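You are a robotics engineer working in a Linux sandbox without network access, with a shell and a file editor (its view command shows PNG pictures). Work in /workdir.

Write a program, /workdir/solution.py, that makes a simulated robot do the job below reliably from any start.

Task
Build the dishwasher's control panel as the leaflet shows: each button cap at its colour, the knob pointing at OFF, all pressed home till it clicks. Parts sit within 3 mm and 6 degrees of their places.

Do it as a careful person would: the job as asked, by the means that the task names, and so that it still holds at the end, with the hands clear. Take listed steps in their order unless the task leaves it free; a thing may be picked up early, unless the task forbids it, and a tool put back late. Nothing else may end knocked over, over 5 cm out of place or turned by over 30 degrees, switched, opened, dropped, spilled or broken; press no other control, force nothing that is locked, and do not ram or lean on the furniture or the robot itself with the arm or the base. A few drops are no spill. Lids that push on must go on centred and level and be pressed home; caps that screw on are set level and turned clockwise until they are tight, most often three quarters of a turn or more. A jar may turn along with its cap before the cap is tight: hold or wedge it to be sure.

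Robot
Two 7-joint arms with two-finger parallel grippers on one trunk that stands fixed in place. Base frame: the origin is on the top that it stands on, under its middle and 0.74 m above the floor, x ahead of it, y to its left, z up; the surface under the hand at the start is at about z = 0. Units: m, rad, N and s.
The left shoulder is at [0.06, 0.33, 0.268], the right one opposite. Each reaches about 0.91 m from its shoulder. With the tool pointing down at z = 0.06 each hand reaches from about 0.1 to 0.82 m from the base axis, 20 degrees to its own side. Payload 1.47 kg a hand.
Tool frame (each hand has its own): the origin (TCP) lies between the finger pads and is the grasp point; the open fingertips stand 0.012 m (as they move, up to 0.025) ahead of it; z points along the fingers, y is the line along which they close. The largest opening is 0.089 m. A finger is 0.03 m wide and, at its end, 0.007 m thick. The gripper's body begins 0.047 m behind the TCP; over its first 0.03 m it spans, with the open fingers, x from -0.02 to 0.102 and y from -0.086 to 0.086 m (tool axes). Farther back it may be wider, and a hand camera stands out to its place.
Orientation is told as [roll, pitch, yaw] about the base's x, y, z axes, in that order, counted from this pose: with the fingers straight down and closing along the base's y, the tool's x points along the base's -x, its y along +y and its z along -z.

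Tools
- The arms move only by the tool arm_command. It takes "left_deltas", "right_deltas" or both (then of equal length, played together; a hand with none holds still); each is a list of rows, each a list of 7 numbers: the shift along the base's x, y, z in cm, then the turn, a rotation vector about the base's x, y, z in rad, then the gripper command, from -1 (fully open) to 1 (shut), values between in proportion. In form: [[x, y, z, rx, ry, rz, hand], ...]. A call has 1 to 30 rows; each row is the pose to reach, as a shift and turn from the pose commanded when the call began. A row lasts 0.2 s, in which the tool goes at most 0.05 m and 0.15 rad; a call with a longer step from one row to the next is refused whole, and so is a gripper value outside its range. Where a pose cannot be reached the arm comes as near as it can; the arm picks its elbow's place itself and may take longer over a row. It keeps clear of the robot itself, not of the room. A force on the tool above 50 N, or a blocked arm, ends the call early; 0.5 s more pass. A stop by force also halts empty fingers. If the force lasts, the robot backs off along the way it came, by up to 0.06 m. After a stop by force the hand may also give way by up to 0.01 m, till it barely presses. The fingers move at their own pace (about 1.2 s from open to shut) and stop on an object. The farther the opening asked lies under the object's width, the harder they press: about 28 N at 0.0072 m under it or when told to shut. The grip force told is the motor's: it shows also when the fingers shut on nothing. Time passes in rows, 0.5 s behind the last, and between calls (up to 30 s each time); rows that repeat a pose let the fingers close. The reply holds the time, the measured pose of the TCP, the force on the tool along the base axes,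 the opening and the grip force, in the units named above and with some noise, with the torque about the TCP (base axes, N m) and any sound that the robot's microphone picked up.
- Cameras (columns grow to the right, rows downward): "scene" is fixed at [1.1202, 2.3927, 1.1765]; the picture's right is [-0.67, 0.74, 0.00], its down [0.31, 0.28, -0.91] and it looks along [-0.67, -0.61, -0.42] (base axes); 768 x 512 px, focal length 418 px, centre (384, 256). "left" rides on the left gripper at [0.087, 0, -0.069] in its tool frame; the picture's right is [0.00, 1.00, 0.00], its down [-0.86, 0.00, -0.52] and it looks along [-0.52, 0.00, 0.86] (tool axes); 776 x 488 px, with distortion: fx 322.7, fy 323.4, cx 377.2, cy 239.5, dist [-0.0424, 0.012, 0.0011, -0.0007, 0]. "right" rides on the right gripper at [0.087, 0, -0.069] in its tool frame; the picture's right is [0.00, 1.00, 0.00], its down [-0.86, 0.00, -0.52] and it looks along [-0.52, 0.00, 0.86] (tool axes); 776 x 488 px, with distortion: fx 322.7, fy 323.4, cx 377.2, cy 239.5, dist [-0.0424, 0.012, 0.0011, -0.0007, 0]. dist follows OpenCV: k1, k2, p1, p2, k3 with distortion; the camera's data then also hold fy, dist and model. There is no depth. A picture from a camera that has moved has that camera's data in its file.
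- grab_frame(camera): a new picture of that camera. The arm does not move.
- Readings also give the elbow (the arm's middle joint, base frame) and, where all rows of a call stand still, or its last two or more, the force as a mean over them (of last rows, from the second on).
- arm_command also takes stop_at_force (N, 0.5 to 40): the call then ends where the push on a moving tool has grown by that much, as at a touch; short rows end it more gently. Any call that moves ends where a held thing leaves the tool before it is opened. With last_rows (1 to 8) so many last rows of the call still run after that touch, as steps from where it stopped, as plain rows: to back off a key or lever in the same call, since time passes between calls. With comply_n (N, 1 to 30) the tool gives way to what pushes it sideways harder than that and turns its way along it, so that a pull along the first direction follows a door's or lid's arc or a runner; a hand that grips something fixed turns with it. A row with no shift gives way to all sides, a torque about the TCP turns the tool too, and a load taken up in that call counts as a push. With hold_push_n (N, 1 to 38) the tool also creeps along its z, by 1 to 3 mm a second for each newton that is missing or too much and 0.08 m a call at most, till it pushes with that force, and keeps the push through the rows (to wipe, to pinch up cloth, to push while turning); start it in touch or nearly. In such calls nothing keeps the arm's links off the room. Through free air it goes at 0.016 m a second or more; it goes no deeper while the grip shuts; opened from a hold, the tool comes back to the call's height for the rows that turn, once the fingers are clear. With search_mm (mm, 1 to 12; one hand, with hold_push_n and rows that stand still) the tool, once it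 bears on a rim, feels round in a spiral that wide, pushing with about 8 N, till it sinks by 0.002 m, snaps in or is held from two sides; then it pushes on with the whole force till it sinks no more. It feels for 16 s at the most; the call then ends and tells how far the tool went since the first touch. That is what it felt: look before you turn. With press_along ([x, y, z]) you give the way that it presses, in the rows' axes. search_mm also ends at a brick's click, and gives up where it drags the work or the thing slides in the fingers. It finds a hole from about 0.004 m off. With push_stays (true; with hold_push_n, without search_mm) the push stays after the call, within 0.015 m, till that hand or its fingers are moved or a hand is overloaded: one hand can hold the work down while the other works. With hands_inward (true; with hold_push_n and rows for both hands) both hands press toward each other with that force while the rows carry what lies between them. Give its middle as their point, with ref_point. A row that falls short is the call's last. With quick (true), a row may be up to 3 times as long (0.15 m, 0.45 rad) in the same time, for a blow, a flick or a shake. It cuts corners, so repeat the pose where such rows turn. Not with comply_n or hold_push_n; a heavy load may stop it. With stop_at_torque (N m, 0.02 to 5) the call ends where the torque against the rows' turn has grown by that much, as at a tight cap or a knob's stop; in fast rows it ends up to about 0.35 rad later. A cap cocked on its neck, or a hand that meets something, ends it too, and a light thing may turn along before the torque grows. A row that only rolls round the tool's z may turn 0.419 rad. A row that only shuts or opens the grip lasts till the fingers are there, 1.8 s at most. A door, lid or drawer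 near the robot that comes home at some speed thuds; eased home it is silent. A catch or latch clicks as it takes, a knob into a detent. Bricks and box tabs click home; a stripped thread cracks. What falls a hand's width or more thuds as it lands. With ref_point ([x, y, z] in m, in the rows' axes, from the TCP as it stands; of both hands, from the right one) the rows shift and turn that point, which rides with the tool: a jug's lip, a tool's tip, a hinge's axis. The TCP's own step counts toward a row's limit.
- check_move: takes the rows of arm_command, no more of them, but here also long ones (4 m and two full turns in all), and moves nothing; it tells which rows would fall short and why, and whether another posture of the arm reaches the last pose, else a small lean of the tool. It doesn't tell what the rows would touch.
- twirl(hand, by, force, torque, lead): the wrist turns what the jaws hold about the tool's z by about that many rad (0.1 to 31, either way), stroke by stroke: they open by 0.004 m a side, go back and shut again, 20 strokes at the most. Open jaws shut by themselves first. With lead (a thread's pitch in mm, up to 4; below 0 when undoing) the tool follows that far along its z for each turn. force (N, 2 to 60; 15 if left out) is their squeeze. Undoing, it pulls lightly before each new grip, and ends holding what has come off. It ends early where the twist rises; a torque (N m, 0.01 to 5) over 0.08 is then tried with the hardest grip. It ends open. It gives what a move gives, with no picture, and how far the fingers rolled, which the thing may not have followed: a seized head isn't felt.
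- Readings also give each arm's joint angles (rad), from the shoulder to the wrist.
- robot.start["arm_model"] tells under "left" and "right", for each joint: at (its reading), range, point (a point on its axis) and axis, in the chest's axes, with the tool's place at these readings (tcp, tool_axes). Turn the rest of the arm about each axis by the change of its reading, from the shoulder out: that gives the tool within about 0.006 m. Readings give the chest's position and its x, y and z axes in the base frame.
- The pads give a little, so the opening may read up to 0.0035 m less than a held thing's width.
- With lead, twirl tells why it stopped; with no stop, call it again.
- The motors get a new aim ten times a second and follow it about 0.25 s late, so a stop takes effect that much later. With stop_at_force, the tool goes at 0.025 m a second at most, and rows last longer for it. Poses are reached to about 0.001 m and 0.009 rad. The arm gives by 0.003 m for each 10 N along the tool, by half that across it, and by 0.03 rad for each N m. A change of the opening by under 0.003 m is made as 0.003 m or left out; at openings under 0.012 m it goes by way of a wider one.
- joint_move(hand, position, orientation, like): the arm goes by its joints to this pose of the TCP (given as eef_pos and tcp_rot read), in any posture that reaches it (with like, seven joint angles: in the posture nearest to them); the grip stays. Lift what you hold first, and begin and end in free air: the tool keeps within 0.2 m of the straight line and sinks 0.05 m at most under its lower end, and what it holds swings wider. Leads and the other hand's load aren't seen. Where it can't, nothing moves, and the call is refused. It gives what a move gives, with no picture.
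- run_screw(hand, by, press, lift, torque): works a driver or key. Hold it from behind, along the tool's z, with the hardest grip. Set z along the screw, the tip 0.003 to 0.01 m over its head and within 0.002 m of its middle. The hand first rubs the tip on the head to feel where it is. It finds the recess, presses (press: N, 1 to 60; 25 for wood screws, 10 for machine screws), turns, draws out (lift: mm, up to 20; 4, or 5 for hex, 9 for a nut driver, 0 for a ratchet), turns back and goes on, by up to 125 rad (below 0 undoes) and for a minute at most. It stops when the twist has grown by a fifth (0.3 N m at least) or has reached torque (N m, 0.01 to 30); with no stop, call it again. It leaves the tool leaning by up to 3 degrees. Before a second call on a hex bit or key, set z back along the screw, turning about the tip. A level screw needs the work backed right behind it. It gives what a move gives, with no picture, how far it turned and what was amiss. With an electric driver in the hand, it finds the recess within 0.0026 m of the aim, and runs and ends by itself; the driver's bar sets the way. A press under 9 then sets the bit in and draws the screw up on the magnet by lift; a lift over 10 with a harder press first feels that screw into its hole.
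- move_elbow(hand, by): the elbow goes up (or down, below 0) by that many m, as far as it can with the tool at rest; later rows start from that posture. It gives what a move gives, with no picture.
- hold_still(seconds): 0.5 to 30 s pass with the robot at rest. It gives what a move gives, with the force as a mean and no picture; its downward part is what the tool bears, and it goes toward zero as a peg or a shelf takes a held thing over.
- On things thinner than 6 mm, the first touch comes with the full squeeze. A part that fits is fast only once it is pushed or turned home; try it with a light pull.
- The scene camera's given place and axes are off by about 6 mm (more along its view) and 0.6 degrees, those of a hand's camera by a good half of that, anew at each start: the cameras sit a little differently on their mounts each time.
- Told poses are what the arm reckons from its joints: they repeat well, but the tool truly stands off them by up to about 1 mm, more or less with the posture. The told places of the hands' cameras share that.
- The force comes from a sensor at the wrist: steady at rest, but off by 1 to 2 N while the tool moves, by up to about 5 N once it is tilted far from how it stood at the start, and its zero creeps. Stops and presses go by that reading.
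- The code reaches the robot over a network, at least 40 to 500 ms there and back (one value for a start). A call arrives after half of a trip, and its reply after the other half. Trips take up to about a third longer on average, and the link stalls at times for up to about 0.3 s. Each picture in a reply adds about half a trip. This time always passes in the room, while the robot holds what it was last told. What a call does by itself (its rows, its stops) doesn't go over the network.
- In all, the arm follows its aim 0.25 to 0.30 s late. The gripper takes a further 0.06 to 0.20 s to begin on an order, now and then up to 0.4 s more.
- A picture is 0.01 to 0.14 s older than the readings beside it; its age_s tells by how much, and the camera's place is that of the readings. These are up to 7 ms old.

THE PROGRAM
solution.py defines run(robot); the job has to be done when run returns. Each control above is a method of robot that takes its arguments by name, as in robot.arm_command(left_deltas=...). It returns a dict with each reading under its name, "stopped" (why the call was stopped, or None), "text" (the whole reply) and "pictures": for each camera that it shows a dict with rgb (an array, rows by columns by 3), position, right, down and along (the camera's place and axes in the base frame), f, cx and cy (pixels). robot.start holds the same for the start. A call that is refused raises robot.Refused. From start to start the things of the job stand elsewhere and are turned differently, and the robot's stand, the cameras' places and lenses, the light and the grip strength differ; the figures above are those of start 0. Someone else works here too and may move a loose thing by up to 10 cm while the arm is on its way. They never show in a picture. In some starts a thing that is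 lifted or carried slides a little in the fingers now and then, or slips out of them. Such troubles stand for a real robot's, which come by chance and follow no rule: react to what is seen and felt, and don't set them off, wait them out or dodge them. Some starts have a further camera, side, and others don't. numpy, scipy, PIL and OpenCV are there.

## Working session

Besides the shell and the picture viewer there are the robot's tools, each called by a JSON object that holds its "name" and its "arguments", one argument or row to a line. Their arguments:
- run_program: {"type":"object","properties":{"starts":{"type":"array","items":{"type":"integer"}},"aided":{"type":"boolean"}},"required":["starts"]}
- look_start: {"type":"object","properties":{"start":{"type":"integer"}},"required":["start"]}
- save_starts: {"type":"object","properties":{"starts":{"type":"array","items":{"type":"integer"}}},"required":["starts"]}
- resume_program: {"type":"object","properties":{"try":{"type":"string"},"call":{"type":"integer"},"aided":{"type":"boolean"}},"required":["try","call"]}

Start 0 reads:
clock: 0.0
left_eef_pos: [0.3572, 0.2937, 0.3407]
left_tcp_rot: [0.0, 0.0, -0.002]
left_ft_force: [0.0, 0.0, 0.0]
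left_moment: [0.0, 0.0, 0.0]
left_opening: 0.0889
left_grasp_force: 0.0
left_joint angles: [0.808, -0.709, -0.461, 2.25, -0.293, 1.548, -2.688]
left_elbow: [-0.0302, 0.458, 0.5211]
right_eef_pos: [0.4615, 0.0328, 0.3069]
right_tcp_rot: [0.0, 0.0, 0.0]
right_ft_force: [0.0, 0.0, 0.0]
right_moment: [0.0, 0.0, 0.0]
right_opening: 0.0889
right_grasp_force: 0.0
right_joint angles: [0.63, 0.218, 0.119, 1.546, -0.026, 1.379, -2.389]
right_elbow: [0.148, -0.2579, 0.5431]
chest position: [-0.0002, 0.0, 0.2681]
chest axes: [[1.0, 0.0, 0.0], [0.0, 1.0, 0.0], [0.0, 0.0, 1.0]]
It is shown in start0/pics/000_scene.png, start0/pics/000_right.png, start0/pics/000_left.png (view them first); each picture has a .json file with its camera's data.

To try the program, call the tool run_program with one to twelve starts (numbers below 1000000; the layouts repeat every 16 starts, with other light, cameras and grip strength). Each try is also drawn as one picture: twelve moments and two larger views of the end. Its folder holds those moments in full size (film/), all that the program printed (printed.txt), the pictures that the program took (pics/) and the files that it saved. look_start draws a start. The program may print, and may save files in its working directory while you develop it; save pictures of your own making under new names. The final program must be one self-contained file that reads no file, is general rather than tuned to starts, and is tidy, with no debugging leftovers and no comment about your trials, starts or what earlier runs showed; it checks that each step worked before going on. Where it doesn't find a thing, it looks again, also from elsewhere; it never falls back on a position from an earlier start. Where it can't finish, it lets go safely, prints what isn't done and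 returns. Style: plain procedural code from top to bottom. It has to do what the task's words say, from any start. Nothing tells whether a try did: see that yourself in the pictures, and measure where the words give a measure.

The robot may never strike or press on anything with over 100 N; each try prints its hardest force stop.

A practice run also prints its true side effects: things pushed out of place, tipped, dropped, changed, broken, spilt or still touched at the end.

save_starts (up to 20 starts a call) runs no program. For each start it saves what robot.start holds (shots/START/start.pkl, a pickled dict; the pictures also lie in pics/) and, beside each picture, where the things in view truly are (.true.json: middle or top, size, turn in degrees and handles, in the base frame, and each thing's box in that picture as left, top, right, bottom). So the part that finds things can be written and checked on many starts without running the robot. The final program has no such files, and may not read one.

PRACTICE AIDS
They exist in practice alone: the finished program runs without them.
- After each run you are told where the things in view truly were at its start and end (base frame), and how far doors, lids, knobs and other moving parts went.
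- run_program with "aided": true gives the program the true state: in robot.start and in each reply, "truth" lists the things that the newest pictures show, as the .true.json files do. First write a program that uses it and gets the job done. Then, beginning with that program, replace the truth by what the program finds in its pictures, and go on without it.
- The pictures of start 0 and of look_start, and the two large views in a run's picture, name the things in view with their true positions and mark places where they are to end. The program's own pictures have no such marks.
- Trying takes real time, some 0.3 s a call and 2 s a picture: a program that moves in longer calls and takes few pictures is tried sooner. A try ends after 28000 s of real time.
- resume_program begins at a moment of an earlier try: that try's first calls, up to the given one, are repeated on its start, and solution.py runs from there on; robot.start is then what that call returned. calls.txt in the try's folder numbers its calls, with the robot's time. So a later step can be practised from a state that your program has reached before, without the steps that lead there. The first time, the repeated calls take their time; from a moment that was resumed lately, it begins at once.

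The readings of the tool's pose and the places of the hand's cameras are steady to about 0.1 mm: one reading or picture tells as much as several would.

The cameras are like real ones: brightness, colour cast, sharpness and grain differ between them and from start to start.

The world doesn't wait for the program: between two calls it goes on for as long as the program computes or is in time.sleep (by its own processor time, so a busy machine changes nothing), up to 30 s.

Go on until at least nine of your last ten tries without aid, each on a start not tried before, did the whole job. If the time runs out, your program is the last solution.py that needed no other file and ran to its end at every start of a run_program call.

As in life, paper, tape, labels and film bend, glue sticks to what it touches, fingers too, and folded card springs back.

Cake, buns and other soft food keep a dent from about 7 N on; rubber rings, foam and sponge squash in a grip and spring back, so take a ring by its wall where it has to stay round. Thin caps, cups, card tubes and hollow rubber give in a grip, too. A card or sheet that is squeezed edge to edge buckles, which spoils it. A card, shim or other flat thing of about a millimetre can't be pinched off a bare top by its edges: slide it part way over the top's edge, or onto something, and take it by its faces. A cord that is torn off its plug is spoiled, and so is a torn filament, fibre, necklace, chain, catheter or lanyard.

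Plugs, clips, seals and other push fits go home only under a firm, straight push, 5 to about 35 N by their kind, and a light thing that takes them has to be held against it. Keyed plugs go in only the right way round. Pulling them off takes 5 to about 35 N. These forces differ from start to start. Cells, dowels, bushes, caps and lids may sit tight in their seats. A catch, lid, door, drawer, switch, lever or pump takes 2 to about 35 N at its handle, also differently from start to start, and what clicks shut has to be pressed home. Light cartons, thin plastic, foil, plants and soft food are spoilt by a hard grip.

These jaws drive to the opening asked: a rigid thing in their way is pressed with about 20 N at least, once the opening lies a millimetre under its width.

```bash
cd /workdir; ls -laR . | head -50; cat start0/pics/*.json; nproc; python3 -c "import cv2, scipy, numpy; print(cv2.__version__, scipy.__version__, numpy.__version__)"
```

```text
.:
total 16
drwxr-xr-x  4 agent agent 4096 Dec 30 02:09 .
drwxr-xr-x 22 root  root  4096 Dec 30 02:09 ..
drwxr-xr-x  2 agent agent 4096 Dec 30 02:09 pics
drwxr-xr-x  3 agent agent 4096 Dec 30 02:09 start0

./pics:
total 8
drwxr-xr-x 2 agent agent 4096 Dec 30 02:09 .
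drwxr-xr-x 4 agent agent 4096 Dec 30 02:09 ..

./start0:
total 12
drwxr-xr-x 3 agent agent 4096 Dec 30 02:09 .
drwxr-xr-x 4 agent agent 4096 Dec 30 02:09 ..
drwxr-xr-x 2 agent agent 4096 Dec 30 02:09 pics

./start0/pics:
total 1556
drwxr-xr-x 2 agent agent   4096 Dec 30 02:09 .
drwxr-xr-x 3 agent agent   4096 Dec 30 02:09 ..
-rw-r--r-- 1 agent agent    273 Jan  1  1970 000_left.json
-rw-r--r-- 1 agent agent 495816 Jan  1  1970 000_left.png
-rw-r--r-- 1 agent agent    271 Jan  1  1970 000_right.json
-rw-r--r-- 1 agent agent 487969 Jan  1  1970 000_right.png
-rw-r--r-- 1 agent agent    198 Jan  1  1970 000_scene.json
-rw-r--r-- 1 agent agent 580270 Jan  1  1970 000_scene.png
{"position": [0.2693, 0.2934, 0.4098], "right": [0.0015, 1.0, 0.0014], "down": [0.8561, -0.0019, 0.5168], "along": [0.5168, 0.0005, -0.8561], "f": 322.7, "cx": 377.2, "cy": 239.5, "fy": 323.4, "dist": [-0.0424, 0.012, 0.0011, -0.0007, 0], "model": "radial", "age_s": 0.047}{"position": [0.3746, 0.0328, 0.3758], "right": [-0.0011, 1.0, 0.0011], "down": [0.856, 0.0004, 0.5169], "along": [0.5169, 0.0014, -0.856], "f": 322.7, "cx": 377.2, "cy": 239.5, "fy": 323.4, "dist": [-0.0424, 0.012, 0.0011, -0.0007, 0], "model": "radial", "age_s": 0.033}{"position": [1.1202, 2.3927, 1.1765], "right": [-0.6745, 0.7383, 0.0], "down": [0.3099, 0.2831, -0.9076], "along": [-0.6701, -0.6122, -0.4198], "f": 417.8, "cx": 384.0, "cy": 256.0, "age_s": 0.118}2
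4.12.0 1.16.1 2.3.5
```

View /workdir/start0/pics/000_scene.png

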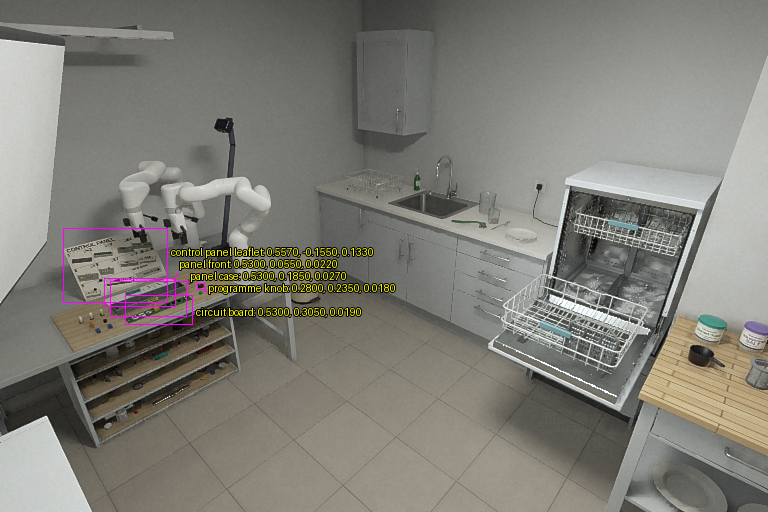

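View /workdir/start0/pics/000_right.png

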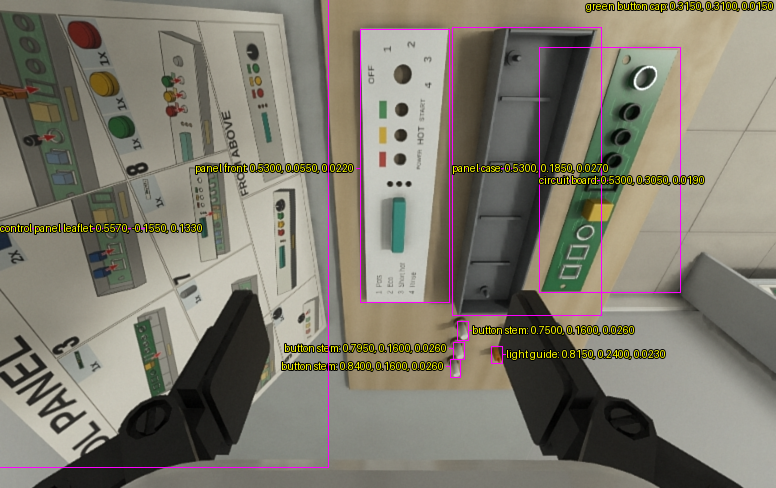

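View /workdir/start0/pics/000_left.png

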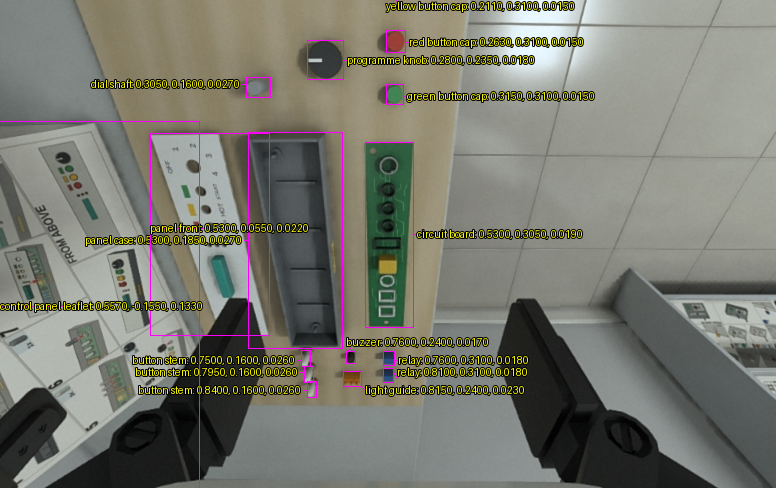

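{"name": "save_starts", "arguments": {
  "starts": [0,1,2,3,4,5,6,7,8,9,10,11,12,13,14,15]
}}

```text
shots/0: start.pkl, pics/000_scene.true.json, pics/000_right.true.json, pics/000_left.true.json
shots/1: start.pkl, pics/000_scene.true.json, pics/000_right.true.json, pics/000_left.true.json, pics/000_side.true.json
start 2: the simulator could not run this start; take another
shots/3: start.pkl, pics/000_scene.true.json, pics/000_right.true.json, pics/000_left.true.json, pics/000_side.true.json
shots/4: start.pkl, pics/000_scene.true.json, pics/000_right.true.json, pics/000_left.true.json, pics/000_side.true.json
shots/5: start.pkl, pics/000_scene.true.json, pics/000_right.true.json, pics/000_left.true.json
shots/6: start.pkl, pics/000_scene.true.json, pics/000_right.true.json, pics/000_left.true.json, pics/000_side.true.json
shots/7: start.pkl, pics/000_scene.true.json, pics/000_right.true.json, pics/000_left.true.json, pics/000_side.true.json
shots/8: start.pkl, pics/000_scene.true.json, pics/000_right.true.json, pics/000_left.true.json
shots/9: start.pkl, pics/000_scene.true.json, pics/000_right.true.json, pics/000_left.true.json, pics/000_side.true.json
shots/10: start.pkl, pics/000_scene.true.json, pics/000_right.true.json, pics/000_left.true.json
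shots/11: start.pkl, pics/000_scene.true.json, pics/000_right.true.json, pics/000_left.true.json, pics/000_side.true.json
start 12: the simulator could not run this start; take another
shots/13: start.pkl, pics/000_scene.true.json, pics/000_right.true.json, pics/000_left.true.json, pics/000_side.true.json
start 14: the simulator could not run this start; take another
shots/15: start.pkl, pics/000_scene.true.json, pics/000_right.true.json, pics/000_left.true.json, pics/000_side.true.json
```

```bash
cd /workdir; ls shots/0 shots/0/pics shots/1/pics; cat shots/0/pics/000_left.true.json; echo; python3 -c "
import pickle
d=pickle.load(open('shots/1/start.pkl','rb'))
for k,v in d.items():
    if k=='pictures':
        for c,p in v.items(): print(c,{a:(b if a!='rgb' else b.shape) for a,b in p.items()})
    else: print(k,repr(v)[:3000])
"
```

```text
shots/0:
pics
start.pkl

shots/0/pics:
000_left.json
000_left.png
000_left.true.json
000_right.json
000_right.png
000_right.true.json
000_scene.json
000_scene.png
000_scene.true.json

shots/1/pics:
000_left.json
000_left.png
000_left.true.json
000_right.json
000_right.png
000_right.true.json
000_scene.json
000_scene.png
000_scene.true.json
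000_side.json
000_side.png
000_side.true.json
{"time_s": 0.0, "things": [{"name": "panel case", "centre": [0.53, 0.185, 0.027], "size": [0.344, 0.084, 0.036], "yaw": 180.0, "tilt": 0, "foot_top_z": [0.009, 0.045], "box": [248, 132, 342, 348]}, {"name": "circuit board", "centre": [0.53, 0.305, 0.019], "size": [0.316, 0.06, 0.02], "yaw": 180.0, "tilt": 0, "foot_top_z": [0.009, 0.029], "box": [365, 142, 413, 327]}, {"name": "light guide", "centre": [0.815, 0.24, 0.023], "size": [0.012, 0.032, 0.028], "yaw": 180.0, "tilt": 0, "foot_top_z": [0.009, 0.037], "box": [343, 371, 361, 386]}, {"name": "button stem", "centre": [0.75, 0.16, 0.026], "size": [0.012, 0.012, 0.033], "yaw": 180.0, "tilt": 0, "foot_top_z": [0.009, 0.042], "box": [301, 350, 310, 366]}, {"name": "button stem", "centre": [0.795, 0.16, 0.026], "size": [0.012, 0.012, 0.033], "yaw": 180.0, "tilt": 0, "foot_top_z": [0.009, 0.042], "box": [304, 366, 313, 382]}, {"name": "button stem", "centre": [0.84, 0.16, 0.026], "size": [0.012, 0.012, 0.033], "yaw": 180.0, "tilt": 0, "foot_top_z": [0.009, 0.042], "box": [307, 381, 316, 397]}, {"name": "dial shaft", "centre": [0.305, 0.16, 0.027], "size": [0.016, 0.016, 0.036], "yaw": 180.0, "tilt": 0, "foot_top_z": [0.009, 0.045], "box": [246, 77, 270, 97]}, {"name": "relay", "centre": [0.76, 0.31, 0.018], "size": [0.016, 0.02, 0.018], "yaw": 180.0, "tilt": 0, "foot_top_z": [0.009, 0.027], "box": [383, 351, 394, 365]}, {"name": "relay", "centre": [0.81, 0.31, 0.018], "size": [0.016, 0.02, 0.018], "yaw": 180.0, "tilt": 0, "foot_top_z": [0.009, 0.027], "box": [383, 368, 393, 382]}, {"name": "buzzer", "centre": [0.76, 0.24, 0.017], "size": [0.016, 0.016, 0.016], "yaw": 180.0, "tilt": 0, "foot_top_z": [0.009, 0.025], "box": [346, 351, 355, 363]}, {"name": "panel front", "centre": [0.53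, 0.055, 0.022], "size": [0.344, 0.084, 0.025], "yaw": 180.0, "tilt": 0, "foot_top_z": [0.009, 0.034], "box": [150, 133, 269, 335]}, {"name": "red button cap", "centre": [0.263, 0.31, 0.015], "size": [0.02, 0.02, 0.012], "yaw": 180.0, "tilt": 0, "foot_top_z": [0.009, 0.022], "box": [386, 30, 405, 52]}, {"name": "yellow button cap", "centre": [0.211, 0.31, 0.015], "size": [0.02, 0.02, 0.012], "yaw": 180.0, "tilt": 0, "foot_top_z": [0.009, 0.022], "box": [386, -16, 406, -5]}, {"name": "green button cap", "centre": [0.315, 0.31, 0.015], "size": [0.02, 0.02, 0.012], "yaw": 180.0, "tilt": 0, "foot_top_z": [0.009, 0.022], "box": [386, 84, 403, 104]}, {"name": "programme knob", "centre": [0.28, 0.235, 0.018], "size": [0.036, 0.036, 0.018], "yaw": 180.0, "tilt": 0, "foot_top_z": [0.009, 0.027], "box": [307, 40, 343, 79]}, {"name": "control panel leaflet", "centre": [0.557, -0.155, 0.133], "size": [0.42, 0.193, 0.265], "yaw": -179.0, "tilt": 0, "foot_top_z": [0.0, 0.265], "box": [-27, 121, 199, 495]}]}
stopped None
text 'clock: 0.0\nleft_eef_pos: [0.3549, 0.2977, 0.3231]\nleft_tcp_rot: [0.0, 0.0, 0.002]\nleft_ft_force: [0.0, 0.0, 0.0]\nleft_moment: [0.0, 0.0, 0.0]\nleft_opening: 0.0889\nleft_grasp_force: 0.0\nleft_joint angles: [0.73, -0.709, -0.429, 2.311, -0.276, 1.496, -2.723]\nleft_elbow: [-0.041, 0.4491, 0.5211]\nright_eef_pos: [0.5139, 0.035, 0.2634]\nright_tcp_rot: [0.0, 0.0, 0.0]\nright_ft_force: [0.0, 0.0, 0.0]\nright_moment: [0.0, 0.0, 0.0]\nright_opening: 0.0889\nright_grasp_force: 0.1\nright_joint angles: [0.464, 0.382, 0.269, 1.452, -0.103, 1.319, -2.402]\nright_elbow: [0.1942, -0.247, 0.521]\nchest position: [0.0001, 0.0, 0.2679]\nchest axes: [[1.0, 0.0004, 0.0], [-0.0004, 1.0, 0.0], [0.0, 0.0, 1.0]]'
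clock 0.0
left_eef_pos [0.3549, 0.2977, 0.3231]
left_tcp_rot [0.0, 0.0, 0.002]
left_ft_force [0.0, 0.0, 0.0]
left_moment [0.0, 0.0, 0.0]
left_opening 0.0889
left_grasp_force 0.0
left_joint angles [0.73, -0.709, -0.429, 2.311, -0.276, 1.496, -2.723]
left_elbow [-0.041, 0.4491, 0.5211]
right_eef_pos [0.5139, 0.035, 0.2634]
right_tcp_rot [0.0, 0.0, 0.0]
right_ft_force [0.0, 0.0, 0.0]
right_moment [0.0, 0.0, 0.0]
right_opening 0.0889
right_grasp_force 0.1
right_joint angles [0.464, 0.382, 0.269, 1.452, -0.103, 1.319, -2.402]
right_elbow [0.1942, -0.247, 0.521]
chest position [0.0001, 0.0, 0.2679]
chest axes [[1.0, 0.0004, 0.0], [-0.0004, 1.0, 0.0], [0.0, 0.0, 1.0]]
scene {'position': array([1.0992, 2.1145, 1.5192]), 'right': array([-0.5876,  0.8091,  0.    ]), 'down': array([ 0.4747,  0.3448, -0.8098]), 'along': array([-0.6552, -0.4759, -0.5867]), 'f': 401.8, 'cx': 384.0, 'cy': 256.0, 'age_s': 0.034, 'rgb': (512, 768, 3)}
right {'position': array([0.4275, 0.0354, 0.3325]), 'right': array([-0.0013,  1.    , -0.    ]), 'down': array([0.8563, 0.0011, 0.5164]), 'along': array([ 5.164e-01,  6.000e-04, -8.563e-01]), 'f': 322.7, 'cx': 377.2, 'cy': 239.5, 'fy': 323.4, 'dist': array([-0.0424,  0.012 ,  0.0011, -0.0007,  0.    ]), 'model': 'radial', 'age_s': 0.013, 'rgb': (488, 776, 3)}
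left {'position': array([0.2674, 0.2981, 0.3924]), 'right': array([-3.2e-03,  1.0e+00, -6.0e-04]), 'down': array([0.8561, 0.0031, 0.5168]), 'along': array([ 0.5168,  0.0012, -0.8561]), 'f': 322.7, 'cx': 377.2, 'cy': 239.5, 'fy': 323.4, 'dist': array([-0.0424,  0.012 ,  0.0011, -0.0007,  0.    ]), 'model': 'radial', 'age_s': 0.034, 'rgb': (488, 776, 3)}
side {'position': array([1.0899, 0.0867, 1.5182]), 'right': array([0.3865, 0.9223, 0.    ]), 'down': array([ 0.688 , -0.2883, -0.6659]), 'along': array([-0.6142,  0.2574, -0.746 ]), 'f': 237.1, 'cx': 263.7, 'cy': 167.0, 'fy': 236.4, 'dist': array([-0.0678, -0.0008, -0.0007,  0.0007,  0.    ]), 'model': 'radial', 'age_s': 0.015, 'rgb': (344, 520, 3)}
arm_model {'left': {'at': [0.72972, -0.7093, -0.43005, 2.31151, -0.27559, 1.49522, -2.72341], 'range': [[-3.05433, 3.05433], [-2.02458, 2.05949], [-3.05433, 3.05433], [-0.05236, 3.15905], [-3.05433, 3.05433], [-1.65806, 3.10669], [-3.05433, 3.05433]], 'point': [[0.06, 0.33, 0.0], [0.06, 0.33, 0.0], [-0.0822, 0.4572, 0.2224], [-0.0406, 0.4494, 0.2535], [0.2854, 0.3284, 0.302], [0.2854, 0.3284, 0.302], [0.3549, 0.2976, 0.205]], 'axis': [[0.0, 0.0, -1.0], [0.6667, 0.7453, 0.0], [0.4854, -0.4342, -0.7589], [0.3702, 0.8884, -0.2715], [-0.9121, 0.403, 0.0753], [0.4042, 0.9147, -0.0002], [-0.0001, 0.0003, 1.0]], 'slides': [False, False, False, False, False, False, False], 'tcp': [0.355, 0.2976, 0.0552], 'tool_axes': [[-1.0, -0.0021, -0.0001], [-0.0021, 1.0, -0.0003], [0.0001, -0.0003, -1.0]]}, 'right': {'at': [0.46478, 0.3831, 0.26896, 1.45281, -0.10245, 1.31947, -2.40087], 'range': [[-3.05433, 3.05433], [-2.02458, 2.05949], [-3.05433, 3.05433], [-0.05236, 3.15905], [-3.05433, 3.05433], [-1.65806, 3.10669], [-3.05433, 3.05433]], 'point': [[0.06, -0.33, 0.0], [0.06, -0.33, 0.0], [0.1579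, -0.2809, 0.2718], [0.1936, -0.2474, 0.2529], [0.4579, -0.0164, 0.2424], [0.4579, -0.0164, 0.2424], [0.514, 0.0349, 0.1454]], 'axis': [[0.0, 0.0, 1.0], [-0.4483, 0.8939, 0.0], [0.3341, 0.1676, 0.9275], [-0.6525, 0.7512, 0.0993], [0.7148, 0.6537, -0.2487], [-0.6748, 0.738, 0.0004], [-0.0002, 0.0003, -1.0]], 'slides': [False, False, False, False, False, False, False], 'tcp': [0.5139, 0.0349, -0.0044], 'tool_axes': [[-1.0, 0.0, 0.0002], [0.0, 1.0, 0.0003], [-0.0002, 0.0003, -1.0]]}}
```

```bash
cd /workdir; cat > tr.py <<'E'
import json,glob,sys
def truth(s):
    out={}
    for f in glob.glob(f'/workdir/shots/{s}/pics/*.true.json'):
        for t in json.load(open(f))['things']:
            out[(t['name'],tuple(t['centre']))]=t
    return sorted(out.values(),key=lambda t:t['name'])
if __name__=='__main__':
  for s in sys.argv[1:]:
    print('start',s)
    for t in truth(s):
        print('  ',t['name'],t['centre'],t['size'],t['yaw'],t['tilt'],{k:v for k,v in t.items() if k not in('name','centre','size','yaw','tilt','box','foot_top_z')})
E
python3 tr.py 1 3 4; python3 - <<'E'
from PIL import Image
ss=[1,3,4,5,6,7]
W=Image.new('RGB',(776*2,488*3))
for i,s in enumerate([1,3,4]):
    for j,c in enumerate(['right','left']):
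        W.paste(Image.open(f'shots/{s}/pics/000_{c}.png'),(776*j,488*i))
W.save('pics/m.png')
E
```

```text
start 1
   button stem [0.75, 0.16, 0.026] [0.012, 0.012, 0.033] -180.0 0 {}
   button stem [0.795, 0.16, 0.026] [0.012, 0.012, 0.033] -180.0 0 {}
   button stem [0.84, 0.16, 0.026] [0.012, 0.012, 0.033] -180.0 0 {}
   buzzer [0.76, 0.24, 0.017] [0.016, 0.016, 0.016] -180.0 0 {}
   circuit board [0.53, 0.305, 0.019] [0.316, 0.06, 0.02] -180.0 0 {}
   control panel leaflet [0.462, -0.147, 0.133] [0.42, 0.193, 0.265] -176.0 0 {}
   dial shaft [0.305, 0.16, 0.027] [0.016, 0.016, 0.036] -180.0 0 {}
   green button cap [0.315, 0.31, 0.015] [0.02, 0.02, 0.012] -180.0 0 {}
   light guide [0.815, 0.24, 0.023] [0.012, 0.032, 0.028] -180.0 0 {}
   panel case [0.53, 0.185, 0.027] [0.344, 0.084, 0.036] -180.0 0 {}
   panel front [0.53, 0.055, 0.022] [0.344, 0.084, 0.025] -180.0 0 {}
   programme knob [0.28, 0.235, 0.018] [0.036, 0.036, 0.018] -180.0 0 {}
   red button cap [0.263, 0.31, 0.015] [0.02, 0.02, 0.012] -180.0 0 {}
   relay [0.76, 0.31, 0.018] [0.016, 0.02, 0.018] -180.0 0 {}
   relay [0.81, 0.31, 0.018] [0.016, 0.02, 0.018] -180.0 0 {}
   yellow button cap [0.211, 0.31, 0.015] [0.02, 0.02, 0.012] -180.0 0 {}
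start 3
   button stem [0.75, 0.16, 0.026] [0.012, 0.012, 0.033] 180.0 0 {}
   button stem [0.795, 0.16, 0.026] [0.012, 0.012, 0.033] 180.0 0 {}
   button stem [0.84, 0.16, 0.026] [0.012, 0.012, 0.033] 180.0 0 {}
   circuit board [0.53, 0.305, 0.019] [0.316, 0.06, 0.02] 180.0 0 {}
   control panel board [0.53, 0.18, 0.009] [0.8, 0.41, 0.017] 180.0 0 {}
   control panel leaflet [0.558, -0.168, 0.133] [0.42, 0.193, 0.265] -175.0 0 {}
   dial shaft [0.305, 0.16, 0.027] [0.016, 0.016, 0.036] 180.0 0 {}
   green button cap [0.315, 0.31, 0.015] [0.02, 0.02, 0.012] 180.0 0 {}
   panel case [0.53, 0.185, 0.027] [0.344, 0.084, 0.036] 180.0 0 {}
   panel front [0.53, 0.055, 0.022] [0.344, 0.084, 0.025] 180.0 0 {}
   programme knob [0.28, 0.235, 0.018] [0.036, 0.036, 0.018] 180.0 0 {}
   relay [0.76, 0.31, 0.018] [0.016, 0.02, 0.018] 180.0 0 {}
   relay [0.81, 0.31, 0.018] [0.016, 0.02, 0.018] 180.0 0 {}
start 4
   button stem [0.75, 0.16, 0.026] [0.012, 0.012, 0.033] 180.0 0 {}
   button stem [0.795, 0.16, 0.026] [0.012, 0.012, 0.033] 180.0 0 {}
   button stem [0.84, 0.16, 0.026] [0.012, 0.012, 0.033] 180.0 0 {}
   buzzer [0.76, 0.24, 0.017] [0.016, 0.016, 0.016] 180.0 0 {}
   circuit board [0.53, 0.305, 0.019] [0.316, 0.06, 0.02] 180.0 0 {}
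   control panel leaflet [0.616, -0.165, 0.133] [0.42, 0.193, 0.265] 173.0 0 {}
   dial shaft [0.305, 0.16, 0.027] [0.016, 0.016, 0.036] 180.0 0 {}
   green button cap [0.315, 0.31, 0.015] [0.02, 0.02, 0.012] 180.0 0 {}
   light guide [0.815, 0.24, 0.023] [0.012, 0.032, 0.028] 180.0 0 {}
   panel case [0.53, 0.185, 0.027] [0.344, 0.084, 0.036] 180.0 0 {}
   panel front [0.53, 0.055, 0.022] [0.344, 0.084, 0.025] 180.0 0 {}
   programme knob [0.28, 0.235, 0.018] [0.036, 0.036, 0.018] 180.0 0 {}
   red button cap [0.263, 0.31, 0.015] [0.02, 0.02, 0.012] 180.0 0 {}
   relay [0.76, 0.31, 0.018] [0.016, 0.02, 0.018] 180.0 0 {}
   relay [0.81, 0.31, 0.018] [0.016, 0.02, 0.018] 180.0 0 {}
   yellow button cap [0.211, 0.31, 0.015] [0.02, 0.02, 0.012] 180.0 0 {}
```

View /workdir/pics/m.png

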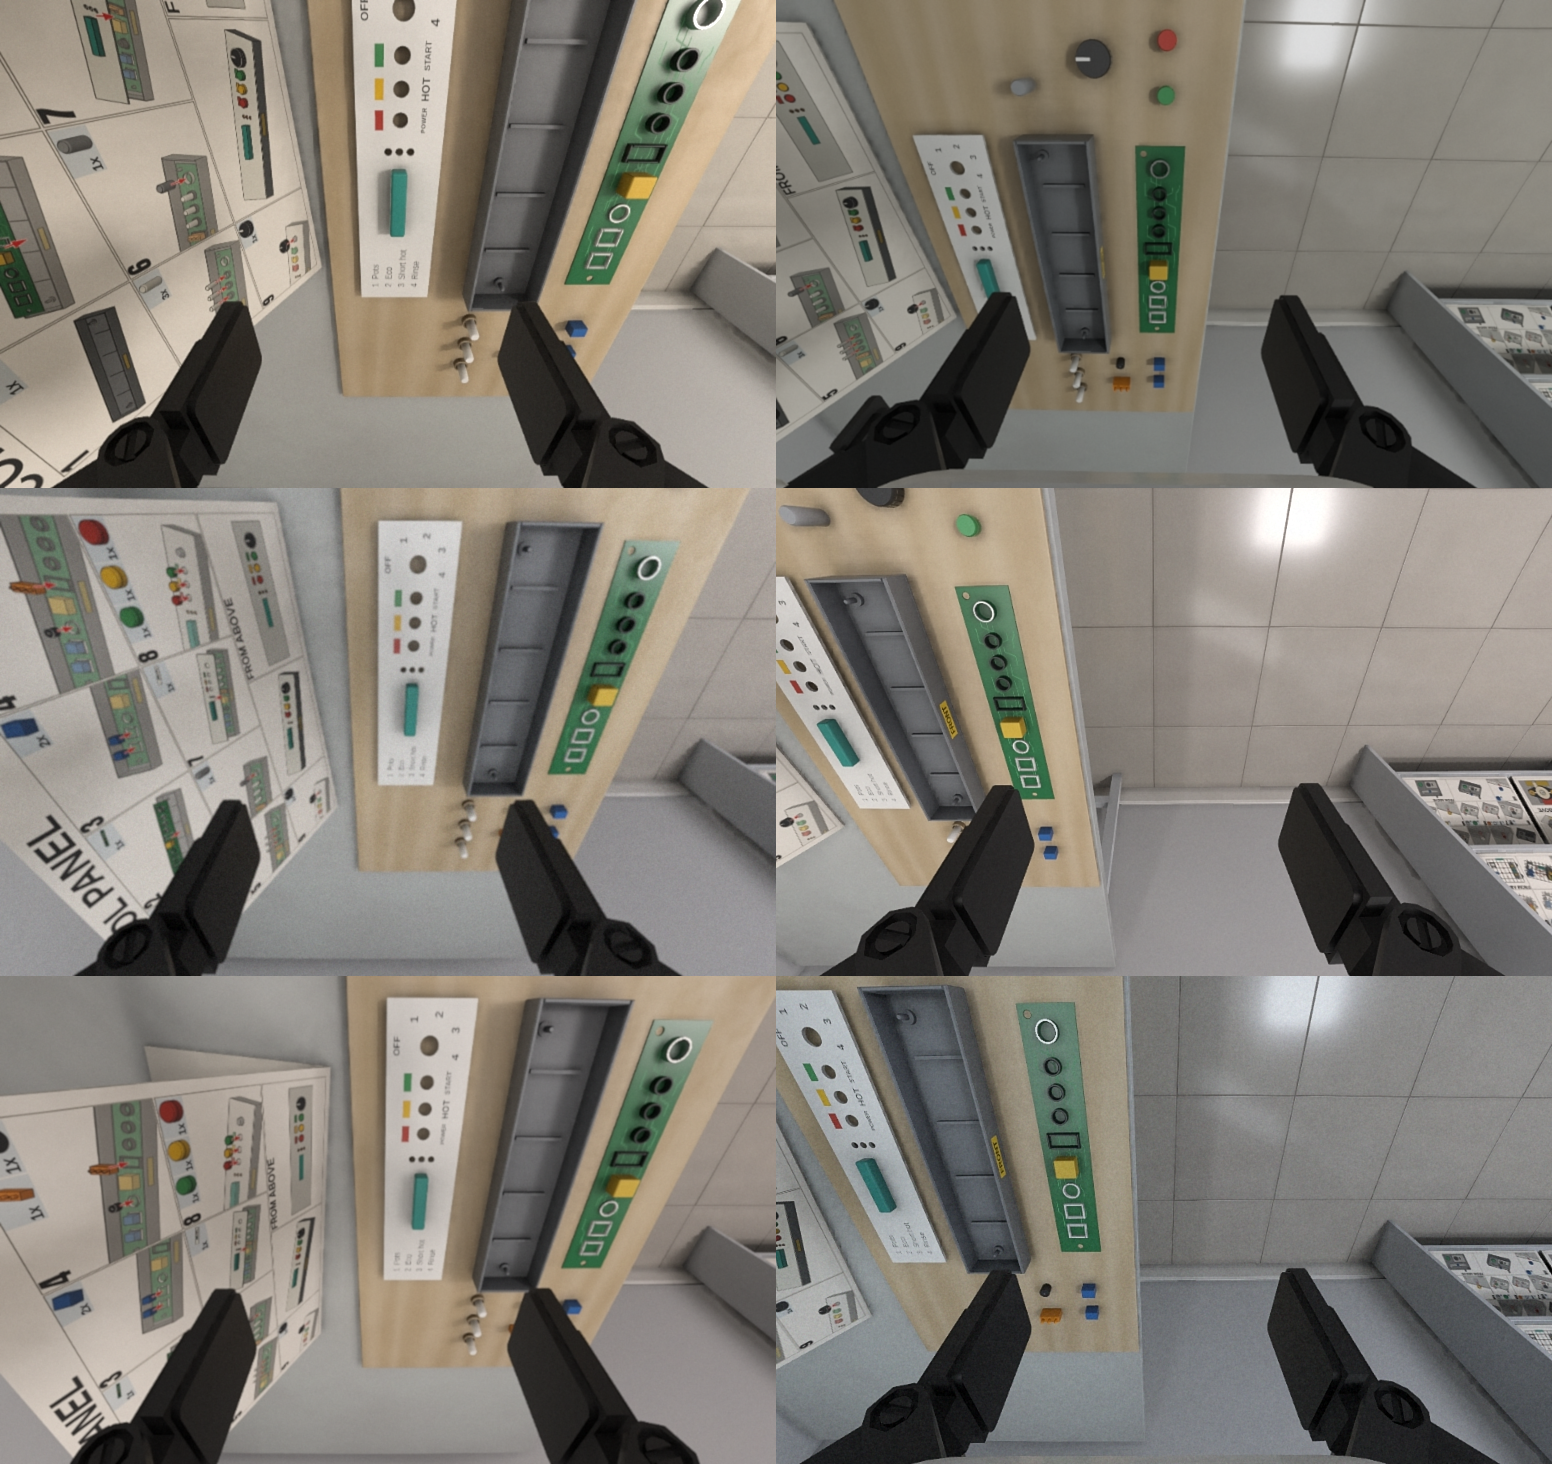

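```bash
cd /workdir; python3 - <<'E'
from tr import truth
import collections,pickle
d=collections.defaultdict(set)
for s in [0,1,3,4,5,6,7,8,9,10,11,13,15]:
    for t in truth(s):
        d[t['name']].add((tuple(t['centre']),t['yaw']%360,tuple(t['size']),tuple(t['foot_top_z'])))
    p=pickle.load(open(f'shots/{s}/start.pkl','rb'))
    print(s,p['left_eef_pos'],p['right_eef_pos'],p['left_tcp_rot'],p['right_tcp_rot'],p['chest position'],[ (c,round(v['f'],1), v['rgb'].shape[:2]) for c,v in p['pictures'].items()], p['pictures']['scene']['position'], p['pictures'].get('side',{}).get('position'))
for k,v in d.items():
    print(k,sorted(v))
E
```

```text
0 [0.3572, 0.2937, 0.3407] [0.4615, 0.0328, 0.3069] [0.0, 0.0, -0.002] [0.0, 0.0, 0.0] [-0.0002, 0.0, 0.2681] [('scene', 417.8, (512, 768)), ('right', 322.7, (488, 776)), ('left', 322.7, (488, 776))] [1.1202 2.3927 1.1765] None
1 [0.3549, 0.2977, 0.3231] [0.5139, 0.035, 0.2634] [0.0, 0.0, 0.002] [0.0, 0.0, 0.0] [0.0001, 0.0, 0.2679] [('scene', 401.8, (512, 768)), ('right', 322.7, (488, 776)), ('left', 322.7, (488, 776)), ('side', 237.1, (344, 520))] [1.0992 2.1145 1.5192] [1.0899 0.0867 1.5182]
3 [0.4081, 0.494, 0.3227] [0.4625, 0.0125, 0.3282] [0.0, 0.0, 0.0] [0.0, 0.0, 0.0] [-0.0002, 0.0001, 0.2679] [('scene', 401.8, (512, 768)), ('right', 322.7, (488, 776)), ('left', 322.7, (488, 776)), ('side', 344.9, (344, 520))] [1.0656 2.299  1.3866] [1.1953 2.8626 1.1639]
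4 [0.4763, 0.4124, 0.3261] [0.4623, 0.0057, 0.308] [0.0, 0.0, 0.0] [0.0, 0.0, 0.002] [0.0001, -0.0, 0.2679] [('scene', 366.6, (512, 768)), ('right', 322.7, (488, 776)), ('left', 322.7, (488, 776)), ('side', 228.1, (344, 520))] [-0.0868  0.0267  0.7958] [ 0.9779 -0.1753  1.4133]
5 [0.3974, 0.3809, 0.3141] [0.4627, -0.005, 0.2817] [0.002, 0.0, 0.0] [0.0, 0.0, 0.0] [-0.0, 0.0, 0.2681] [('scene', 325.2, (512, 768)), ('right', 322.7, (488, 776)), ('left', 322.7, (488, 776))] [-0.0853  0.014   0.7935] None
6 [0.4557, 0.4135, 0.3065] [0.4631, 0.0024, 0.3151] [0.0, 0.0, 0.002] [0.0, 0.0, 0.0] [0.0001, -0.0002, 0.2679] [('scene', 301.9, (512, 768)), ('right', 322.7, (488, 776)), ('left', 322.7, (488, 776)), ('side', 262.4, (344, 520))] [-0.0858  0.0165  0.7935] [1.1791 1.993  1.5119]
7 [0.4564, 0.4497, 0.2686] [0.463, 0.0027, 0.289] [0.0, 0.0, 0.0] [0.0, 0.0, 0.0] [0.0, 0.0001, 0.2679] [('scene', 295.3, (512, 768)), ('right', 322.7, (488, 776)), ('left', 322.7, (488, 776)), ('side', 244.9, (344, 520))] [-0.087   0.0252  0.7951] [ 1.0521 -0.3225  1.089 ]
8 [0.388, 0.3669, 0.2893] [0.4627, 0.0146, 0.2663] [-0.001, -0.001, 0.002] [0.0, 0.0, 0.0] [0.0002, -0.0, 0.268] [('scene', 411.2, (512, 768)), ('right', 322.7, (488, 776)), ('left', 322.7, (488, 776))] [1.2248 2.3898 0.9564] None
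9 [0.4283, 0.4858, 0.3392] [0.4619, 0.0194, 0.2894] [0.0, 0.0, 0.0] [0.0, 0.002, 0.0] [0.0001, 0.0001, 0.268] [('scene', 454.6, (512, 768)), ('right', 322.7, (488, 776)), ('left', 322.7, (488, 776)), ('side', 347.5, (344, 520))] [0.7787 2.4509 1.5541] [1.0325 2.9908 1.1839]
10 [0.3914, 0.3274, 0.3016] [0.4625, -0.0283, 0.3151] [0.0, 0.0, 0.0] [0.0, -0.001, 0.0] [0.0001, 0.0001, 0.2681] [('scene', 353.9, (512, 768)), ('right', 322.7, (488, 776)), ('left', 322.7, (488, 776))] [-0.0866  0.0249  0.7954] None
11 [0.3979, 0.3562, 0.296] [0.4976, 0.0325, 0.3028] [0.0, 0.0, 0.0] [0.002, 0.0, 0.0] [-0.0002, -0.0001, 0.2682] [('scene', 395.9, (512, 768)), ('right', 322.7, (488, 776)), ('left', 322.7, (488, 776)), ('side', 228.4, (344, 520))] [1.1136 2.0714 1.5375] [1.0587 0.0549 1.5364]
13 [0.3653, 0.3537, 0.3217] [0.4619, -0.0263, 0.2957] [0.0, 0.0, 0.0] [0.0, 0.0, 0.0] [0.0002, 0.0001, 0.2679] [('scene', 330.7, (512, 768)), ('right', 322.7, (488, 776)), ('left', 322.7, (488, 776)), ('side', 251.0, (344, 520))] [-0.0862  0.0224  0.7949] [ 1.1601 -0.1567  1.1482]
15 [0.2298, 0.6924, 0.3262] [0.4624, 0.0068, 0.2814] [-0.002, 0.0, 0.002] [-0.002, 0.002, 0.0] [0.0, 0.0001, 0.268] [('scene', 376.2, (512, 768)), ('right', 322.7, (488, 776)), ('left', 322.7, (488, 776)), ('side', 277.5, (344, 520))] [ 1.1047 -0.3501  0.8984] [1.0079 2.2709 1.4917]
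button stem [((0.75, 0.16, 0.026), 180.0, (0.012, 0.012, 0.033), (0.009, 0.042)), ((0.795, 0.16, 0.026), 180.0, (0.012, 0.012, 0.033), (0.009, 0.042)), ((0.84, 0.16, 0.026), 180.0, (0.012, 0.012, 0.033), (0.009, 0.042))]
buzzer [((0.76, 0.24, 0.017), 180.0, (0.016, 0.016, 0.016), (0.009, 0.025))]
circuit board [((0.53, 0.305, 0.019), 180.0, (0.316, 0.06, 0.02), (0.009, 0.029))]
control panel leaflet [((0.462, -0.147, 0.133), 184.0, (0.42, 0.193, 0.265), (0.0, 0.265)), ((0.537, -0.15, 0.133), 180.0, (0.42, 0.193, 0.265), (0.0, 0.265)), ((0.557, -0.155, 0.133), 181.0, (0.42, 0.193, 0.265), (0.0, 0.265)), ((0.558, -0.168, 0.133), 185.0, (0.42, 0.193, 0.265), (0.0, 0.265)), ((0.566, -0.167, 0.133), 175.0, (0.42, 0.193, 0.265), (0.0, 0.265)), ((0.572, -0.149, 0.133), 177.0, (0.42, 0.193, 0.265), (0.0, 0.265)), ((0.576, -0.159, 0.133), 188.0, (0.42, 0.193, 0.265), (0.0, 0.265)), ((0.58, -0.166, 0.133), 171.0, (0.42, 0.193, 0.265), (0.0, 0.265)), ((0.587, -0.163, 0.133), 181.0, (0.42, 0.193, 0.265), (0.0, 0.265)), ((0.594, -0.166, 0.133), 190.0, (0.42, 0.193, 0.265), (0.0, 0.265)), ((0.616, -0.165, 0.133), 173.0, (0.42, 0.193, 0.265), (0.0, 0.265)), ((0.638, -0.154, 0.133), 176.0, (0.42, 0.193, 0.265), (0.0, 0.265)), ((0.651, -0.155, 0.133), 173.0, (0.42, 0.193, 0.265), (0.0, 0.265))]
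dial shaft [((0.305, 0.16, 0.027), 180.0, (0.016, 0.016, 0.036), (0.009, 0.045))]
green button cap [((0.315, 0.31, 0.015), 180.0, (0.02, 0.02, 0.012), (0.009, 0.022))]
light guide [((0.815, 0.24, 0.023), 180.0, (0.012, 0.032, 0.028), (0.009, 0.037))]
panel case [((0.53, 0.185, 0.027), 180.0, (0.344, 0.084, 0.036), (0.009, 0.045))]
panel front [((0.53, 0.055, 0.022), 180.0, (0.344, 0.084, 0.025), (0.009, 0.034))]
programme knob [((0.28, 0.235, 0.018), 180.0, (0.036, 0.036, 0.018), (0.009, 0.027))]
red button cap [((0.263, 0.31, 0.015), 180.0, (0.02, 0.02, 0.012), (0.009, 0.022))]
relay [((0.76, 0.31, 0.018), 180.0, (0.016, 0.02, 0.018), (0.009, 0.027)), ((0.81, 0.31, 0.018), 180.0, (0.016, 0.02, 0.018), (0.009, 0.027))]
yellow button cap [((0.211, 0.31, 0.015), 180.0, (0.02, 0.02, 0.012), (0.009, 0.022))]
control panel board [((0.53, 0.18, 0.009), 180.0, (0.8, 0.41, 0.017), (0.0, 0.017))]
```

{"name": "look_start", "arguments": {
  "start": 7
}}

```text
clock: 0.0
left_eef_pos: [0.4564, 0.4497, 0.2686]
left_tcp_rot: [0.0, 0.0, 0.0]
left_ft_force: [0.0, 0.0, 0.0]
left_moment: [0.0, 0.0, 0.0]
left_opening: 0.0888
left_grasp_force: 0.2
left_joint angles: [-0.846, -0.241, 0.504, 2.145, 0.124, 1.211, 2.744]
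left_elbow: [0.062, 0.294, 0.5638]
right_eef_pos: [0.463, 0.0027, 0.289]
right_tcp_rot: [0.0, 0.0, 0.0]
right_ft_force: [0.0, 0.0, 0.0]
right_moment: [0.0, 0.0, 0.0]
right_opening: 0.0888
right_grasp_force: 0.0
right_joint angles: [0.511, 0.152, 0.195, 1.682, -0.031, 1.309, -2.429]
right_elbow: [0.138, -0.2741, 0.5499]
chest position: [0.0, 0.0001, 0.2679]
chest axes: [[1.0, 0.0, 0.0], [0.0, 1.0, 0.0], [0.0, 0.0, 1.0]]
head pan, tilt: [0.333, 0.93]
pictures: runs/002_start7/pics/000_scene.png, runs/002_start7/pics/000_right.png, runs/002_start7/pics/000_left.png, runs/002_start7/pics/000_side.png
```

View /workdir/runs/002_start7/pics/000_scene.png

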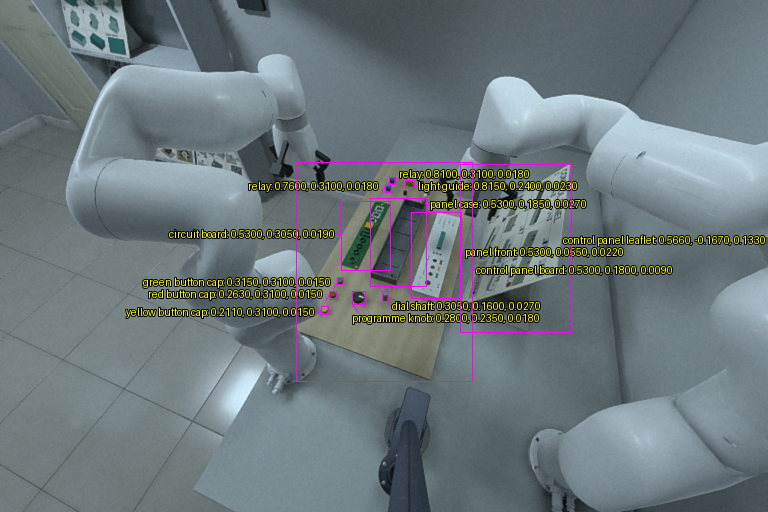

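```bash
cd /workdir; cat > lib0.py <<'E'
import numpy as np, cv2, pickle
from scipy.spatial.transform import Rotation as Rot
R0=np.diag([-1.,1,-1])
def rpy(r,p,y): return Rot.from_euler('xyz',[r,p,y]).as_matrix()@R0
def torpy(R): return Rot.from_matrix(R@R0).as_euler('xyz').tolist()
S={}
def call(robot,name,**k):
    r=getattr(robot,name)(**k)
    if 'left_eef_pos' in r: S['r']=r
    return r
def pose(h):
    r=S['r']; return np.array(r[h+'_eef_pos']), rpy(*r[h+'_tcp_rot'])
def move(robot,h,p,R,g,step=0.045,**k):
    while True:
        p0,Ra=pose(h)
        d=np.array(p)-p0; w=Rot.from_matrix(R@Ra.T).as_rotvec()
        n=max(1,int(np.ceil(max(np.linalg.norm(d)/step,np.linalg.norm(w)/0.14))))
        m=min(n,30)
        rows=[[*(d*100*i/n),*(w*i/n),g] for i in range(1,m+1)]
        r=call(robot,'arm_command',**{h+'_deltas':[[float(x) for x in q] for q in rows]},**k)
        if r['stopped']: print('STOP',r['stopped'])
        if m==n or r['stopped']: return r
def snap(robot,h,name):
    r=robot.grab_frame(camera=h); p=r['pictures'][h]
    pickle.dump((p,{k:v for k,v in S['r'].items() if k!='pictures'}),open(name+'.pkl','wb'))
    return p
CAM=np.array([0.087,0,-0.069])
E
cat lib0.py > solution.py; cat >> solution.py <<'E'
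def run(robot):
    S['r']=robot.start
    p,R=pose('right')
    r=move(robot,'right',[p[0],p[1],0.40],R,-1)
    print(r['text'], r.keys(), r['pictures'].keys())
    move(robot,'right',[0.25,-0.45,0.40],R,-1)
    R=rpy(0,-0.5,-np.pi/2)
    for i,(x,y,z) in enumerate([(0.557,0.12,0.28),(0.43,0.02,0.29),(0.557,0.02,0.29),(0.68,0.02,0.29),(0.68,0.06,0.2),(0.557,0.06,0.2),(0.43,0.06,0.2)]):
        t=np.array([x,y,z])-R@CAM
        r=move(robot,'left',t,R,-1)
        print(t,r['left_eef_pos'],r['left_tcp_rot'],r['left_joint angles'])
        snap(robot,'left',f'leaf{i}')
    move(robot,'left',[0.45,0.2,0.25],rpy(0,0,0),-1)
    R=rpy(0,0.3,0)
    for i,(x,y,z) in enumerate([(0.26,0.3,0.16),(0.28,0.2,0.16),(0.42,0.305,0.16),(0.58,0.305,0.16),(0.58,0.185,0.18),(0.42,0.185,0.18),(0.42,0.075,0.17),(0.58,0.075,0.17)]):
        t=np.array([x,y,z])-R@CAM
        r=move(robot,'left',t,R,-1)
        print(t,r['left_eef_pos'],r['left_tcp_rot'],r['left_joint angles'])
        snap(robot,'left',f'part{i}')
    R=rpy(0,-0.4,0)
    for i,(x,y,z) in enumerate([(0.68,0.18,0.12),(0.68,0.28,0.12)]):
        t=np.array([x,y,z])-R@CAM
        t[2]=max(t[2],0.08)
        r=move(robot,'left',t,R,-1)
        print(t,r['left_eef_pos'],r['left_tcp_rot'],r['left_joint angles'])
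        snap(robot,'left',f'far{i}')
E
```

```text
(no output)
```

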